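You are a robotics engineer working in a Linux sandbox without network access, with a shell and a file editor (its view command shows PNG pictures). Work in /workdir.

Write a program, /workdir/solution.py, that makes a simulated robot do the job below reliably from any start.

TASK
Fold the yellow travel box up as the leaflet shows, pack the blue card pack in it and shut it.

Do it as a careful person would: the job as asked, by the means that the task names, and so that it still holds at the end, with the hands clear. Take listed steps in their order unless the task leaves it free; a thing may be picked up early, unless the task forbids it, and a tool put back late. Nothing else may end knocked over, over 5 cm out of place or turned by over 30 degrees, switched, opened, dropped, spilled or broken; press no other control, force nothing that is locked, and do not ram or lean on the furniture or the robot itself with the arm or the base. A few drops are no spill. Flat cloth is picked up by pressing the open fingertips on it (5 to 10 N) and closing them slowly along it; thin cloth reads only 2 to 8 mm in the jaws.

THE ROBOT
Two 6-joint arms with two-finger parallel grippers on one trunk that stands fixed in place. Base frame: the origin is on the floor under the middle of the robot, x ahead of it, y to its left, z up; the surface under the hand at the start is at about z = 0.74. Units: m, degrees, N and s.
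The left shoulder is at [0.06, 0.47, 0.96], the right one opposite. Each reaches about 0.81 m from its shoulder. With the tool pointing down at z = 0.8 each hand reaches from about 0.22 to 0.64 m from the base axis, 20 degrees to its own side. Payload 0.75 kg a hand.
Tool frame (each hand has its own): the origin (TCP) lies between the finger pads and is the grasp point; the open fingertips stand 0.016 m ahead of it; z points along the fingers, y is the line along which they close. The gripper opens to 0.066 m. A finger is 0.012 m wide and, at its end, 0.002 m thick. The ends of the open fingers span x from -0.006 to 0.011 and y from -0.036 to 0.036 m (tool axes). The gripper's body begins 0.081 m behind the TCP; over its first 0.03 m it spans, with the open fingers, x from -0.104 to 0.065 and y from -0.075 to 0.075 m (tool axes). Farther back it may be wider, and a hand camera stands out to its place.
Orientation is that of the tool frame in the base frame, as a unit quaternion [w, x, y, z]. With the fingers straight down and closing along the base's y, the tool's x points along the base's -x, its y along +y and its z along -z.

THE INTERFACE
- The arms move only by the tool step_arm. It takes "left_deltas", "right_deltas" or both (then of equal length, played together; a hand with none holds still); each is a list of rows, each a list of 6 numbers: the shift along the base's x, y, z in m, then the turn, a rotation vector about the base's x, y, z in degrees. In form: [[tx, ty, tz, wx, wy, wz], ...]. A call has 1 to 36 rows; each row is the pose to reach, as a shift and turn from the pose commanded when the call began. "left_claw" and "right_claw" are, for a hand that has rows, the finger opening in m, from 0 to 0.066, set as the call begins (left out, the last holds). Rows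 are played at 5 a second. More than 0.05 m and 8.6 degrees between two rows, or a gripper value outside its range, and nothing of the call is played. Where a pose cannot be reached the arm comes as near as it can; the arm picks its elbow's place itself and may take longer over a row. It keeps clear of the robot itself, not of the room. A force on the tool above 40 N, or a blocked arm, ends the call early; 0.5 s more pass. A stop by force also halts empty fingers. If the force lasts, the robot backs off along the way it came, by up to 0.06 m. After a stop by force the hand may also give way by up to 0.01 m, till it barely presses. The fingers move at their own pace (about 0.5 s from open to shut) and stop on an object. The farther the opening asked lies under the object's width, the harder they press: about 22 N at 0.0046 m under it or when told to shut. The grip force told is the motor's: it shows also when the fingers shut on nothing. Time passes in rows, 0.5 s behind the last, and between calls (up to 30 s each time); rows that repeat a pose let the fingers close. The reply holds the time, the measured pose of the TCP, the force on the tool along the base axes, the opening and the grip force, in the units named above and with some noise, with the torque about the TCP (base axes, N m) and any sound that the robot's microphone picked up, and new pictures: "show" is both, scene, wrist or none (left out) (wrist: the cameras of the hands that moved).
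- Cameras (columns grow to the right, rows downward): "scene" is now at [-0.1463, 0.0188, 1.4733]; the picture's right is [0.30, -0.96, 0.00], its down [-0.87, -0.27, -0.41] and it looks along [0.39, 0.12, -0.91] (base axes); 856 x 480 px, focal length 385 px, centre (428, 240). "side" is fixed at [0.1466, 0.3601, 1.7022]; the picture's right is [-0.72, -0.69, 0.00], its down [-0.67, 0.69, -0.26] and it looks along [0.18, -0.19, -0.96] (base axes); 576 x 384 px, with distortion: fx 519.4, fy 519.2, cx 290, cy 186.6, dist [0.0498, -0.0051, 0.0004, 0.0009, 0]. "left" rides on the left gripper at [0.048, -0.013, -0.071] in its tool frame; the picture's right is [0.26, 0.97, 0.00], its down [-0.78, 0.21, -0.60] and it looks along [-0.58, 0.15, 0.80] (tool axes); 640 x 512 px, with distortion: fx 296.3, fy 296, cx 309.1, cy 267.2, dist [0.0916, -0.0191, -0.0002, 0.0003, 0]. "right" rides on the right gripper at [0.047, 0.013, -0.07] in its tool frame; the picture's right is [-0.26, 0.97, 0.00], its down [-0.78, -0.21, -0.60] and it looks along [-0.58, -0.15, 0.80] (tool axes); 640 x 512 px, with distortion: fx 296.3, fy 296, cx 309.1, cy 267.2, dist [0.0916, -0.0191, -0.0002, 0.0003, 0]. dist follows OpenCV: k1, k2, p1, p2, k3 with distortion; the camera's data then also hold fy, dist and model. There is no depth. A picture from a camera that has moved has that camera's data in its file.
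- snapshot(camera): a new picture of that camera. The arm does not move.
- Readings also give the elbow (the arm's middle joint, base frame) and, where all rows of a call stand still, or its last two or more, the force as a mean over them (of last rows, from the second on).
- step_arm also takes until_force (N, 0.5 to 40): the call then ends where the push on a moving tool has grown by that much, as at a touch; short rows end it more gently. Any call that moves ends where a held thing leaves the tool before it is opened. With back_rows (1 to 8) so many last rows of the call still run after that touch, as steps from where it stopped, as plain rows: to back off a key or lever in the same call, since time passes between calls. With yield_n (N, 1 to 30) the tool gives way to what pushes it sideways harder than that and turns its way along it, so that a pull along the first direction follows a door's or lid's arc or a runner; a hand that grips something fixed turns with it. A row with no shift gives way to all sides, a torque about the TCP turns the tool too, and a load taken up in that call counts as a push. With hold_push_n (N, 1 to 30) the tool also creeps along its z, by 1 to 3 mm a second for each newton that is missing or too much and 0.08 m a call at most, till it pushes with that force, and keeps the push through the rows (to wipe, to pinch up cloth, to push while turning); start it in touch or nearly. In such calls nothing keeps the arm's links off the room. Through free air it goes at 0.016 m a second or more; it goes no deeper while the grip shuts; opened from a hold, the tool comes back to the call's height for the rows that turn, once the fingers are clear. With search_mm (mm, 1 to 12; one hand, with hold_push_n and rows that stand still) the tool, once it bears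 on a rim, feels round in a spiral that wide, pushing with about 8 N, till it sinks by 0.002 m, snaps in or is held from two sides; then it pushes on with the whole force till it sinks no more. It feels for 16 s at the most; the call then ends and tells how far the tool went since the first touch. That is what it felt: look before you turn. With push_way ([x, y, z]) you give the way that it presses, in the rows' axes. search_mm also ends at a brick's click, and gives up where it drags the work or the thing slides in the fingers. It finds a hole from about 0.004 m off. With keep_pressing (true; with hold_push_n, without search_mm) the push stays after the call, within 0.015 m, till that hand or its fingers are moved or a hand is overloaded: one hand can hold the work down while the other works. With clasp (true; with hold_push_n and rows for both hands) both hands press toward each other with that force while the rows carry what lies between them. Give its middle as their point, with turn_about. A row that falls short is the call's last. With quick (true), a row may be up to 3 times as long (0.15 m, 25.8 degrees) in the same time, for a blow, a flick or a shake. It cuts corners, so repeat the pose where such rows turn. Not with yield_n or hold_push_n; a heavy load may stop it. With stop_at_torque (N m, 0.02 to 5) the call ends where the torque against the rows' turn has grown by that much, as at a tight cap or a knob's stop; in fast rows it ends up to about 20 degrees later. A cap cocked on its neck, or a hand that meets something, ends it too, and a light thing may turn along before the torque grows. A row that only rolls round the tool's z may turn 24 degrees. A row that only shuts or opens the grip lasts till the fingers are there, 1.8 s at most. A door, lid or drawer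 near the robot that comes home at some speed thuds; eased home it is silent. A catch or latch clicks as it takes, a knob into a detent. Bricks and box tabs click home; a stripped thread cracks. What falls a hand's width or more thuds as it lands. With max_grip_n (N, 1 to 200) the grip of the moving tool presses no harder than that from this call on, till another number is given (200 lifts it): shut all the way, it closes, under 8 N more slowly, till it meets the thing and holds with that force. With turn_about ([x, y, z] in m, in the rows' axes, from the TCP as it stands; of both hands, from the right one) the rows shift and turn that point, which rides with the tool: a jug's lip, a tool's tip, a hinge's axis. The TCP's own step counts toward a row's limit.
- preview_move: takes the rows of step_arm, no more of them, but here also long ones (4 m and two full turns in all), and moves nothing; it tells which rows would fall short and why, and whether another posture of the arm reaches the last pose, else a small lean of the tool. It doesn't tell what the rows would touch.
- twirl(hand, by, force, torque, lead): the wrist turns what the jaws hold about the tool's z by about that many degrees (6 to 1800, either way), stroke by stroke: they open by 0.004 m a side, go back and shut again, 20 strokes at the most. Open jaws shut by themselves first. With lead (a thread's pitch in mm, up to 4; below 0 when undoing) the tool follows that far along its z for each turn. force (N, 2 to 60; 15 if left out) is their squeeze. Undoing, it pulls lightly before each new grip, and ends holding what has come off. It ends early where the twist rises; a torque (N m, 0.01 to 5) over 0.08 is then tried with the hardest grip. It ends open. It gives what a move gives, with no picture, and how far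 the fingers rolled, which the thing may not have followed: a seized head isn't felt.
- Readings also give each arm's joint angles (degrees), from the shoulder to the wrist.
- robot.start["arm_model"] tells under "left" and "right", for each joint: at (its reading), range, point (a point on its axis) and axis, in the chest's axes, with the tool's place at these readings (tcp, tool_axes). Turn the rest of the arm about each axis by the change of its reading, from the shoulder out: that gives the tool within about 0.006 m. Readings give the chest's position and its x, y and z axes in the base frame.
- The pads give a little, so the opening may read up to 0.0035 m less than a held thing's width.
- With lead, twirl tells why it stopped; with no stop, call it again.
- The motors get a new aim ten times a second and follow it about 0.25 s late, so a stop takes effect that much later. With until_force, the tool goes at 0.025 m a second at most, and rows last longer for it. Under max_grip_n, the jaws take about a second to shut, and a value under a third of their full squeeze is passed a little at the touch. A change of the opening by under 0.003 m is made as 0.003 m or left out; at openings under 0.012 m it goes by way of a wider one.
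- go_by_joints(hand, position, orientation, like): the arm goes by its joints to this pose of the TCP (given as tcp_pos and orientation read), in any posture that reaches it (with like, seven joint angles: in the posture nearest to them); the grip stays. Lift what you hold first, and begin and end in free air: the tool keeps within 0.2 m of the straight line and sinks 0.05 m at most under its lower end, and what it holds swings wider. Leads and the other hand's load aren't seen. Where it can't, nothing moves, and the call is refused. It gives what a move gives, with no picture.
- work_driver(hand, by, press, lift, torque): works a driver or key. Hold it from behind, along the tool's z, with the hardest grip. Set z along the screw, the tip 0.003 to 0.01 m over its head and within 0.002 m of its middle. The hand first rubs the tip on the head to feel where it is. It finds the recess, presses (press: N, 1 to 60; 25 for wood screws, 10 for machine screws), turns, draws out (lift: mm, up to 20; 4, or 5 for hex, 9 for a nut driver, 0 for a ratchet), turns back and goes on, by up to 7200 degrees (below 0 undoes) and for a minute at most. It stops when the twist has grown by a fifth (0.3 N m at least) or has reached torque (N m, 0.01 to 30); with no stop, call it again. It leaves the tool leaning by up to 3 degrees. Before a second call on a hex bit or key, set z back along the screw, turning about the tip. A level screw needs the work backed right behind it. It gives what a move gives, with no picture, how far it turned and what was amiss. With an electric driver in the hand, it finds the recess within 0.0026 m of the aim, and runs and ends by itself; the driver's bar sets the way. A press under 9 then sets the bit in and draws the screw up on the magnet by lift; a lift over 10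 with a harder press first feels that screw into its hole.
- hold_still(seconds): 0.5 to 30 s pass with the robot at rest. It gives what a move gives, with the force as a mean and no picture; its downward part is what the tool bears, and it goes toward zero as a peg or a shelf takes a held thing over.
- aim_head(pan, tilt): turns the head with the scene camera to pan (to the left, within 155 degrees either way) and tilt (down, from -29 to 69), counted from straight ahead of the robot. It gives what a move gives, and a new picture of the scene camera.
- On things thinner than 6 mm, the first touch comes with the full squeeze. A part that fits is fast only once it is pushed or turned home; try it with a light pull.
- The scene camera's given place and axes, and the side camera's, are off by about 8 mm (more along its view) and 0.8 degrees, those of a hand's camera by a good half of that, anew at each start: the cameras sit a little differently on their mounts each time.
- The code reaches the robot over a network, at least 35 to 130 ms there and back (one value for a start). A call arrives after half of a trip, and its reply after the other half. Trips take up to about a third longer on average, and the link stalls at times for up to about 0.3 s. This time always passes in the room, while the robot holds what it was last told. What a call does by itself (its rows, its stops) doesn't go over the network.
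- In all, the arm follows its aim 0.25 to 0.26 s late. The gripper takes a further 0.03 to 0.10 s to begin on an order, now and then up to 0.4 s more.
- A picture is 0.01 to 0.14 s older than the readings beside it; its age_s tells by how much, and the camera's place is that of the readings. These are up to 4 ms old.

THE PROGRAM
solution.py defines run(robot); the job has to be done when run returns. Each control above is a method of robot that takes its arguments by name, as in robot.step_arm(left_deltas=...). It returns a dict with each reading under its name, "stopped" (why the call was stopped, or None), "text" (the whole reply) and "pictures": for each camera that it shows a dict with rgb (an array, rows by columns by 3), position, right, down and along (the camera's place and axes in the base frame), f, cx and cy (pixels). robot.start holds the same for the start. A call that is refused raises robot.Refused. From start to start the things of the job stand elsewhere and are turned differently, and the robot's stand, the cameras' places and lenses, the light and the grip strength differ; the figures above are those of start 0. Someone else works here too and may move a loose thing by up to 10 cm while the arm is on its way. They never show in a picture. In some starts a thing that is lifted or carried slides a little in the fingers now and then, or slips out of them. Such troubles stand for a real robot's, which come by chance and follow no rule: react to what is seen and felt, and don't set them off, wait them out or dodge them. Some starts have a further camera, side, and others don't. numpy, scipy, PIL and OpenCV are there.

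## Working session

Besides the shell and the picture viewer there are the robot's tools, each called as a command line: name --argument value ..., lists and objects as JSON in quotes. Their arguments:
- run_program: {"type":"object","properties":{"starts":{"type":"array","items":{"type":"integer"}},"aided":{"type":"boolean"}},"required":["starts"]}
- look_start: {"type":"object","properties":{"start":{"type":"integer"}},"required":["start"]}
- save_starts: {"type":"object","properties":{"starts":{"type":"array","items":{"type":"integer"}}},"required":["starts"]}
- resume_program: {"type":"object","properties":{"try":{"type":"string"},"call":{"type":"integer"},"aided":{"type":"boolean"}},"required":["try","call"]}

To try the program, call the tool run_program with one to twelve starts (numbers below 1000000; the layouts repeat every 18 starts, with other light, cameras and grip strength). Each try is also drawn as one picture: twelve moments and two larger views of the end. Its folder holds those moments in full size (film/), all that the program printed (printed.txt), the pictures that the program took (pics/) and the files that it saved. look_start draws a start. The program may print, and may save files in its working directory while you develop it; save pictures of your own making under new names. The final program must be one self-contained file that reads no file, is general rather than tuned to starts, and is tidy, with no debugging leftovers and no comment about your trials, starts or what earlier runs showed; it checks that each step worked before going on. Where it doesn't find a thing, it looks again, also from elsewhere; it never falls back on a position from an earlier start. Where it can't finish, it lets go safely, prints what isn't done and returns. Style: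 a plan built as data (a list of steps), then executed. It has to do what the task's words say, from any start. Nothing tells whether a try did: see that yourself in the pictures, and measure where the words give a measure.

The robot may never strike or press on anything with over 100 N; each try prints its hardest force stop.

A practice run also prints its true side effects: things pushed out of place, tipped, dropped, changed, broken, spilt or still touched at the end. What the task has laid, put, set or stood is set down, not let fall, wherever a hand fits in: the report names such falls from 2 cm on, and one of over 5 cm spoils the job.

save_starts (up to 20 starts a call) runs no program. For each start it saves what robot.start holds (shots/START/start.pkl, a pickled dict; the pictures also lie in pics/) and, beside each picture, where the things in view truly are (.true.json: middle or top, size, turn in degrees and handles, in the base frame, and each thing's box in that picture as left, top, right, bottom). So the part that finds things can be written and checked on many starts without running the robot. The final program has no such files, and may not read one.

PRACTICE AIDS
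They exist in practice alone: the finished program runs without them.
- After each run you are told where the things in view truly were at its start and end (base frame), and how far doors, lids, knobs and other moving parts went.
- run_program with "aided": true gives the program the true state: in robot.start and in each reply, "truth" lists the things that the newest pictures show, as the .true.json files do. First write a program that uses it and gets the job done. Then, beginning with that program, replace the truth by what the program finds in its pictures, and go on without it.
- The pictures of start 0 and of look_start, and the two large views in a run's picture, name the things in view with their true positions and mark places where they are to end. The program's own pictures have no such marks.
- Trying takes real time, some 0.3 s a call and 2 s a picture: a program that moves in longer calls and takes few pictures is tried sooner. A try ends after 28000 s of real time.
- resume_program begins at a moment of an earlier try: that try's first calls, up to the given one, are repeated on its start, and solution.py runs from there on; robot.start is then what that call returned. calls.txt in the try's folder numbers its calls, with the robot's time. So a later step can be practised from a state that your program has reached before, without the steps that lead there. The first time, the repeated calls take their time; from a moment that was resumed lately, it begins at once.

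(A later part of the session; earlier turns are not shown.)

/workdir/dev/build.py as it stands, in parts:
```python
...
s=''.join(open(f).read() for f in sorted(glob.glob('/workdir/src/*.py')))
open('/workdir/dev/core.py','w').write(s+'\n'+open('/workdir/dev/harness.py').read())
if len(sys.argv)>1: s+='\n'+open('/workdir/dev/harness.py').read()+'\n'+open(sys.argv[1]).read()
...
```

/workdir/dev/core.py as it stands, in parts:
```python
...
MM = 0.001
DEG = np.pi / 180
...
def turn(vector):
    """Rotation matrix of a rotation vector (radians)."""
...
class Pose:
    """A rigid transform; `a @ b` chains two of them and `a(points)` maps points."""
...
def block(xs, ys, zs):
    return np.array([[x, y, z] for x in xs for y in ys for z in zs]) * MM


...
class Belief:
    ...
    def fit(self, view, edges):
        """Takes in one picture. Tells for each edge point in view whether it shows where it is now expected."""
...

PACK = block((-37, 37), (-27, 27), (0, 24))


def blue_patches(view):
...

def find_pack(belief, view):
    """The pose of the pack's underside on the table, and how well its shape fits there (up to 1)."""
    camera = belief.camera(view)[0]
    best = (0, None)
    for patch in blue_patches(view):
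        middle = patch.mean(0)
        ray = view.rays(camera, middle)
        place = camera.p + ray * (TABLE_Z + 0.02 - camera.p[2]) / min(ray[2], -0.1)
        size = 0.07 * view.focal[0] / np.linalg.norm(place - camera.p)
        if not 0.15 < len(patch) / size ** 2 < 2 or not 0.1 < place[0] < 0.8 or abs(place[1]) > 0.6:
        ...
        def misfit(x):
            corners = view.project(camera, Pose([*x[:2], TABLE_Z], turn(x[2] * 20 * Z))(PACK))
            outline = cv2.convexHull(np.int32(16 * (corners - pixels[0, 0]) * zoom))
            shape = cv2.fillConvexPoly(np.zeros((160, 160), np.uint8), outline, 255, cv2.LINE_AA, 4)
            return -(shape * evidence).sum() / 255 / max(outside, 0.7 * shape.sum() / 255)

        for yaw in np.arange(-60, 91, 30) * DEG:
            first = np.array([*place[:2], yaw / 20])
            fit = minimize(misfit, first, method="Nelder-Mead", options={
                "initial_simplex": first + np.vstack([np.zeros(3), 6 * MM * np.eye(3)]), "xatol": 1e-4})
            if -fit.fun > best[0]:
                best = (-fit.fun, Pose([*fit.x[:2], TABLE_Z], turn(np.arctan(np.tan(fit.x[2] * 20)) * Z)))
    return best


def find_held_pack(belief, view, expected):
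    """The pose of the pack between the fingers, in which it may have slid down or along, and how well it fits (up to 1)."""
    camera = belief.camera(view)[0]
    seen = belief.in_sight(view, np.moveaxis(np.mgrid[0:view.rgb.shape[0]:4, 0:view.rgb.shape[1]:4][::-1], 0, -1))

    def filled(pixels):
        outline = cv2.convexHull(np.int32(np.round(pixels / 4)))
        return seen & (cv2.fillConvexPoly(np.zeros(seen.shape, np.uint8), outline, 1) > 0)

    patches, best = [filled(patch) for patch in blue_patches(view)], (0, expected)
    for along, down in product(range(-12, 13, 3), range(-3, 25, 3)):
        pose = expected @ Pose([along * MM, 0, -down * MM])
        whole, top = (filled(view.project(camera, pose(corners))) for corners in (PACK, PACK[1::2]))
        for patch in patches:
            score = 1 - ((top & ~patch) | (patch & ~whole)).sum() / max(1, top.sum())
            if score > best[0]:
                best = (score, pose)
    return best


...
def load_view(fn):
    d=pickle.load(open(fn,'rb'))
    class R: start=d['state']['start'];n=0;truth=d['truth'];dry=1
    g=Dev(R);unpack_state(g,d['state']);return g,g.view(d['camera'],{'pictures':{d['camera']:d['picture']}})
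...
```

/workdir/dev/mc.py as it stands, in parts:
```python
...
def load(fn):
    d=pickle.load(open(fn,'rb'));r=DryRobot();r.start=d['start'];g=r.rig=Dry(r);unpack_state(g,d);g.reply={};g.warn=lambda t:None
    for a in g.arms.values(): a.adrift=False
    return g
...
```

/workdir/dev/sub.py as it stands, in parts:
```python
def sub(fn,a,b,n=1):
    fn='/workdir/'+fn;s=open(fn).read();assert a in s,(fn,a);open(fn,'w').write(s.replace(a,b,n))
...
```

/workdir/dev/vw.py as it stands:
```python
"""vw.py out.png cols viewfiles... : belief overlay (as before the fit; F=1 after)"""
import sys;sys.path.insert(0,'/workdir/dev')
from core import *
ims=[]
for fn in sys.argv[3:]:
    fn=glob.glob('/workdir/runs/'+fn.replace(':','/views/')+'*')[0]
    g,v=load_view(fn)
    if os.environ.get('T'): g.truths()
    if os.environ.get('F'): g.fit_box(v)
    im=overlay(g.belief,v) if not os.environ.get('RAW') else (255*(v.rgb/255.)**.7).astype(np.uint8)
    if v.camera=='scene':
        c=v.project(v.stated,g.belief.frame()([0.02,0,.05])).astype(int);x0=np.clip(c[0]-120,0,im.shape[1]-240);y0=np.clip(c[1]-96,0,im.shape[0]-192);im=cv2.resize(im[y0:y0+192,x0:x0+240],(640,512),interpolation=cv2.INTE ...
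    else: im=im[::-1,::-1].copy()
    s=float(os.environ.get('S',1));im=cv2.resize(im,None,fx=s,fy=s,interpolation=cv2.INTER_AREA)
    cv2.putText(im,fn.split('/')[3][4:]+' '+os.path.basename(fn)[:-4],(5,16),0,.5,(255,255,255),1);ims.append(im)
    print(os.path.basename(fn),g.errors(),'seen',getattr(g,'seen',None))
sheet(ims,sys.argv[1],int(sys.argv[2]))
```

resume_program --try "108_start217" --call 286 --aided true

```text
start 217: the program crashed; ended at 905 s after 26 calls; force stops 0; side effects: blue card pack was let fall 4 cm into its place; picture: runs/110_start217/film.png
truly, at the start (base frame, m): yellow travel box middle [0.344, 0.162, 0.741], turned -84.0 degrees; blue card pack middle [0.366, -0.159, 0.752], turned -93.0 degrees; yellow travel box inside top [0.348, 0.162, 0.742], turned -84.0 degrees; yellow travel box left back ear middle [0.41, 0.282, 0.741], turned to 0.0 degrees (shut 90.0, open 0.0); yellow travel box left lid wing middle [0.493, 0.277, 0.741], turned to 0.0 degrees (shut 90.0, open 0.0); yellow travel box left wall top middle [0.329, 0.301, 0.741], turned to 0.0 degrees (shut 90.0, open 0.0); yellow travel box left outer wall middle [0.332, 0.275, 0.741], turned to -0.0 degrees (shut 90.0, open 0.0); yellow travel box left inner wall middle [0.326, 0.326, 0.741], turned to 0.0 degrees (shut 90.0, open 0.0); yellow travel box back wall middle [0.423, 0.17, 0.741], turned to -0.0 degrees (shut 90.0, open 0.0); yellow travel box lid middle [0.501, 0.178, 0.741], turned to -0.0 degrees (shut 90.0, open 0.0); yellow travel box right front ear middle [0.278, 0.041, 0.741], turned to -0.0 degrees (shut 90.0, open 0.0); yellow travel box left front ear middle [0.254, 0.265, 0.741], turned to -0.0 degrees (shut 90.0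, open 0.0); yellow travel box right inner wall middle [0.361, -0.003, 0.741], turned to 0.0 degrees (shut 90.0, open 0.0); yellow travel box right wall top middle [0.358, 0.022, 0.741], turned to 0.0 degrees (shut 90.0, open 0.0); yellow travel box right outer wall middle [0.355, 0.048, 0.741], turned to 0.0 degrees (shut 90.0, open 0.0); yellow travel box tuck flap middle [0.576, 0.185, 0.741], turned to -0.0 degrees (shut 90.0, open 0.0)
truly, at the end (base frame, m): yellow travel box middle [0.357, 0.021, 0.741], turned -90.0 degrees; blue card pack middle [0.357, -0.047, 0.769], turned 54.0 degrees; yellow travel box inside top [0.361, 0.021, 0.742], turned -90.0 degrees; yellow travel box left lid wing middle [0.431, 0.12, 0.843], turned to 16.4 degrees (shut 90.0, open 0.0); yellow travel box left wall top middle [0.357, 0.11, 0.788], turned to 88.3 degrees (shut 90.0, open 0.0); yellow travel box left outer wall middle [0.357, 0.112, 0.765], turned to 89.5 degrees (shut 90.0, open 0.0); yellow travel box left inner wall middle [0.357, 0.107, 0.765], turned to 92.2 degrees (shut 90.0, open 0.0); yellow travel box right lid wing middle [0.437, -0.078, 0.841], turned to 0.1 degrees (shut 90.0, open 0.0); yellow travel box right wall top middle [0.357, -0.068, 0.788], turned to 87.6 degrees (shut 90.0, open 0.0); yellow travel box right outer wall middle [0.357, -0.07, 0.765], turned to 89.4 degrees (shut 90.0, open 0.0); yellow travel box right inner wall middle [0.357, -0.065, 0.765], turned to 91.5 degrees (shut 90.0, open 0.0); yellow travel box tuck flap middle [0.465, 0.021, 0.908], turned to 0.1 degrees (shut 90.0, open 0.0); yellow travel box lid middle [0.435, 0.021, 0.838], turned to -22.6 degrees (shut 90.0, open 0.0); yellow travel box front wall middle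 [0.301, 0.021, 0.764], turned to 89.4 degrees (shut 90.0, open 0.0); yellow travel box back wall middle [0.413, 0.021, 0.765], turned to 89.4 degrees (shut 90.0, open 0.0)
truly, parts that move: yellow travel box left back ear turns from 90 (shut) to 0 (open) degrees: 0 at the start, 0 to 89.5 on the way, 89.5 at the end; yellow travel box left lid wing turns from 90 (shut) to 0 (open) degrees: 0 at the start, 0 to 16.4 on the way, 16.4 at the end; yellow travel box left wall top turns from 90 (shut) to 0 (open) degrees: 0 at the start, 0 to 88.3 on the way, 88.3 at the end; yellow travel box left outer wall turns from 90 (shut) to 0 (open) degrees: -0 at the start, -0 to 89.5 on the way, 89.5 at the end; yellow travel box left inner wall turns from 90 (shut) to 0 (open) degrees: 0 at the start, 0 to 92.2 on the way, 92.2 at the end; yellow travel box back wall turns from 90 (shut) to 0 (open) degrees: -0 at the start, -0 to 89.4 on the way, 89.4 at the end; yellow travel box lid turns from 90 (shut) to 0 (open) degrees: -0 at the start, -22.6 to -0 on the way, -22.6 at the end; yellow travel box right front ear turns from 90 (shut) to 0 (open) degrees: -0 at the start, -0 to 89.5 on the way, 89.5 at the end
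[0] SLIP r: tip [-19. -80.  64.] f [-1. -1.  1.] w0  box 357 21 0 t0 back=89 front=89 lfe=90 li=92 lo=90 lt=88 lw=16 lid=-23 ri=92 ro=89 rt=88
   pack (array([ -6., -76.,  28.]), 144.0, 90)
   recovered: pack [  64. -310.   -1.] true (array([ -4., -73.,  28.]), 144.0, 90) box 357 21 0 lid=-23 li=92 lw=16 ri=92
the pack is not to be seen
Traceback (most recent call last):
  File "solution.py", line 2433, in run
    g.find_pack_below('right',attitude(0,8,180));F=g.belief.frame().inverse();print('pack',(F(g.pack.p)*1e3).round(),find_pack(g.belief,g.picture('right'))[0]);g.note('end','right');g.note('end','scene')
    ~~~~~~~~~~~~~~~~~^^^^^^^^^^^^^^^^^^^^^^^^^^^
  File "solution.py", line 1508, in find_pack_below
    if self.locate_pack(hand):
       ~~~~~~~~~~~~~~~~^^^^^^
  File "solution.py", line 2326, in locate_pack
    r=super().locate_pack(cam);t=s.robot.truth.get('blue card pack')
  File "solution.py", line 1263, in locate_pack
    raise Failed("the pack is not to be seen")
<run_path>.Failed: the pack is not to be seen
```

```bash
cd /workdir && ls runs/110_start217/views | tr '\n' ' '; RAW=1 S=.62 python3 dev/vw.py /tmp/a.png 4 $(ls runs/110_start217/views | sed -n '4,11p' | sed 's/^/110_start217:/') > /dev/null
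```

```text
289_right.pkl 290_right.pkl 294_right.pkl 295_right.pkl 299_right.pkl 300_right.pkl 303_scene.pkl 304_scene.pkl 305_scene.pkl 306_scene.pkl 307_scene.pkl 308_right.pkl 310_scene.pkl 311_scene.pkl 312_scene.pkl 
```

View /tmp/a.png

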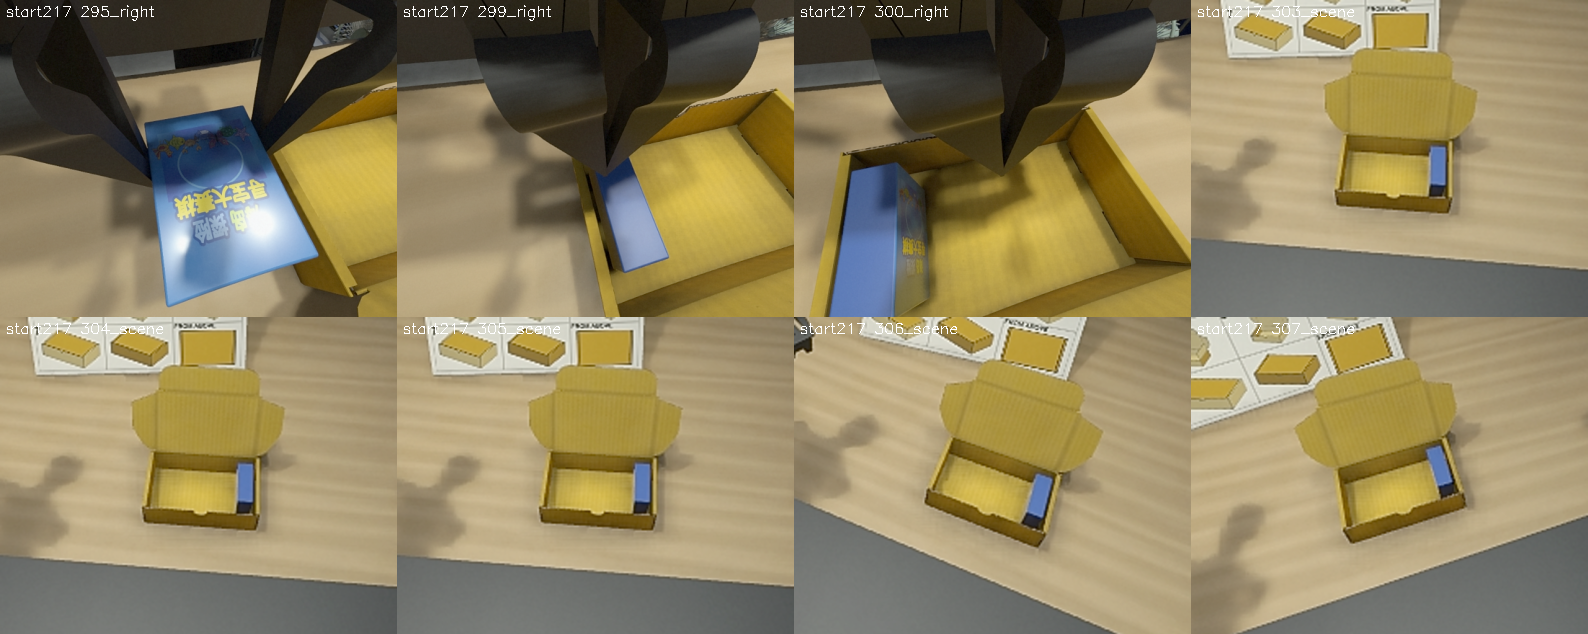

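```bash
cd /workdir && python3 - <<'EOF'
import sys,re
sys.path.insert(0,'/workdir/dev')
from sub import *
t='src/35_things.py'
sub(t,'''PACK = block((-37, 37), (-27, 27), (0, 24))
''','''PACK = block((-37, 37), (-27, 27), (0, 24))
FLAT, ON_EDGE = Pose(), Pose([0, 12 * MM, 27 * MM], turn(90 * DEG * X))
''')
sub(t,'''def find_pack(belief, view):
    """The pose of the pack's underside on the table, and how well its shape fits there (up to 1)."""''',
'''def find_pack(belief, view, stance=FLAT):
    """How well the pack's shape fits on the table (up to 1), and the pose of its underside there."""''')
sub(t,'''turn(x[2] * 20 * Z))(PACK))''','''turn(x[2] * 20 * Z))(stance(PACK)))''')
sub(t,'''np.arctan(np.tan(fit.x[2] * 20)) * Z)))''','''np.arctan(np.tan(fit.x[2] * 20)) * Z)) @ stance)''')
sub(t,'''"""The pose of the pack between the fingers, in which it may have slid down or along, and how well it fits (up to 1)."""''','''"""The same for the pack between the fingers, in which it may have slid down or along."""''')
EOF
python3 dev/build.py dev/_go.py && cat > /tmp/t.py <<'EOF'
import sys;sys.path.insert(0,'/workdir/dev')
from core import *
def one(fn,tag=''):
    g,v=load_view(fn);t=g.robot.truth.get('blue card pack')
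    if not t or g.arms['right'].width<.06 and v.camera=='right' and g.arms['right'].width>.04: return
    a,b=find_pack(g.belief,v),find_pack(g.belief,v,ON_EDGE)
    e=lambda p:None if p is None else ((p([0,0,.012])-t['centre'])*1e3).round()[:2]
    print(fn[5:17],os.path.basename(fn)[:-4],'tilt',t['tilt'],'flat %.2f'%a[0],e(a[1]),'edge %.2f'%b[0],e(b[1]),tag)
for fn in sorted(glob.glob('runs/110*/views/*'))[4:]: one(fn)
for fn in sorted(glob.glob('runs/109*/views/*scene*'))[1::2]: one(fn)
for d in sorted(glob.glob('runs/099*')+glob.glob('runs/103*')):
    fs=sorted(glob.glob(d+'/views/*right.pkl'))
    for k,fn in enumerate(fs):
        if 200<int(os.path.basename(fn)[:3]) and pickle.load(open(fn,'rb'))['state']['own'].get('carrying'): one(fs[k+1],'placed')
EOF
python3 /tmp/t.py
```

```text
110_start217 299_right tilt 90 flat 0.62 [ 16. -47.] edge 0.56 [ 15. -43.] 
110_start217 300_right tilt 90 flat 0.65 [-6. -4.] edge 0.89 [1. 3.] 
110_start217 303_scene tilt 90 flat 0.07 [32.  8.] edge 0.79 [20.  3.] 
110_start217 304_scene tilt 90 flat 0.07 [30.  6.] edge 0.78 [21.  2.] 
110_start217 305_scene tilt 90 flat 0.07 [31.  7.] edge 0.78 [21.  2.] 
110_start217 306_scene tilt 90 flat 0.12 [31.  4.] edge 0.78 [20.  0.] 
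110_start217 307_scene tilt 90 flat 0.07 [29. -9.] edge 0.79 [20.  3.] 
110_start217 308_right tilt 90 flat 0.00 None edge 0.00 None 
110_start217 310_scene tilt 90 flat 0.07 [31.  8.] edge 0.78 [22.  2.] 
110_start217 311_scene tilt 90 flat 0.13 [31.  4.] edge 0.79 [21.  0.] 
110_start217 312_scene tilt 90 flat 0.06 [30. -9.] edge 0.79 [21.  2.] 
109_start217 307_scene tilt 0 flat 0.97 [8. 2.] edge 0.70 [-3.  5.] 
109_start217 312_scene tilt 0 flat 0.94 [9. 2.] edge 0.69 [-3.  5.] 
109_start217 330_scene tilt 0 flat 0.96 [7. 3.] edge 0.69 [-2.  5.] 
109_start217 340_scene tilt 0 flat 0.95 [7. 3.] edge 0.69 [-3.  5.] 
109_start217 356_scene tilt 180 flat 0.96 [8. 3.] edge 0.69 [-2.  6.] 
099_start56/ 275_right tilt 0 flat 0.97 [-2. -4.] edge 0.54 [-2. -7.] placed
099_start58/ 285_right tilt 0 flat 0.98 [2. 3.] edge 0.57 [ 8. -1.] placed
099_start60/ 280_right tilt 0 flat 0.98 [4. 2.] edge 0.55 [1. 9.] placed
099_start61/ 341_right tilt 0 flat 0.96 [-2.  1.] edge 0.56 [ 2. -1.] placed
099_start66/ 298_right tilt 0 flat 0.97 [ 1. -4.] edge 0.56 [ 4. -8.] placed
099_start68/ 296_right tilt 0 flat 0.92 [16.  4.] edge 0.56 [6. 9.] placed
103_start216 325_right tilt 0 flat 0.92 [11.  3.] edge 0.55 [2. 7.] placed
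103_start217 289_right tilt 0 flat 0.97 [3. 4.] edge 0.55 [3. 2.] placed
103_start219 320_right tilt 0 flat 0.93 [ 1. -1.] edge 0.54 [ 2. -3.] placed
103_start220 311_right tilt 0 flat 0.92 [5. 2.] edge 0.57 [ 6. -1.] placed
103_start221 319_right tilt 0 flat 0.98 [ 7. -2.] edge 0.55 [2. 5.] placed
103_start222 292_right tilt 0 flat 0.98 [4. 1.] edge 0.58 [11.  2.] placed
103_start224 287_right tilt 0 flat 0.98 [ 1. -3.] edge 0.58 [ 8. -7.] placed
103_start225 309_right tilt 0 flat 0.97 [5. 6.] edge 0.57 [9. 2.] placed
103_start227 307_right tilt 0 flat 0.91 [9. 4.] edge 0.55 [-1.  8.] placed
103_start229 293_right tilt 0 flat 0.95 [ 7. -3.] edge 0.56 [2. 4.] placed
```

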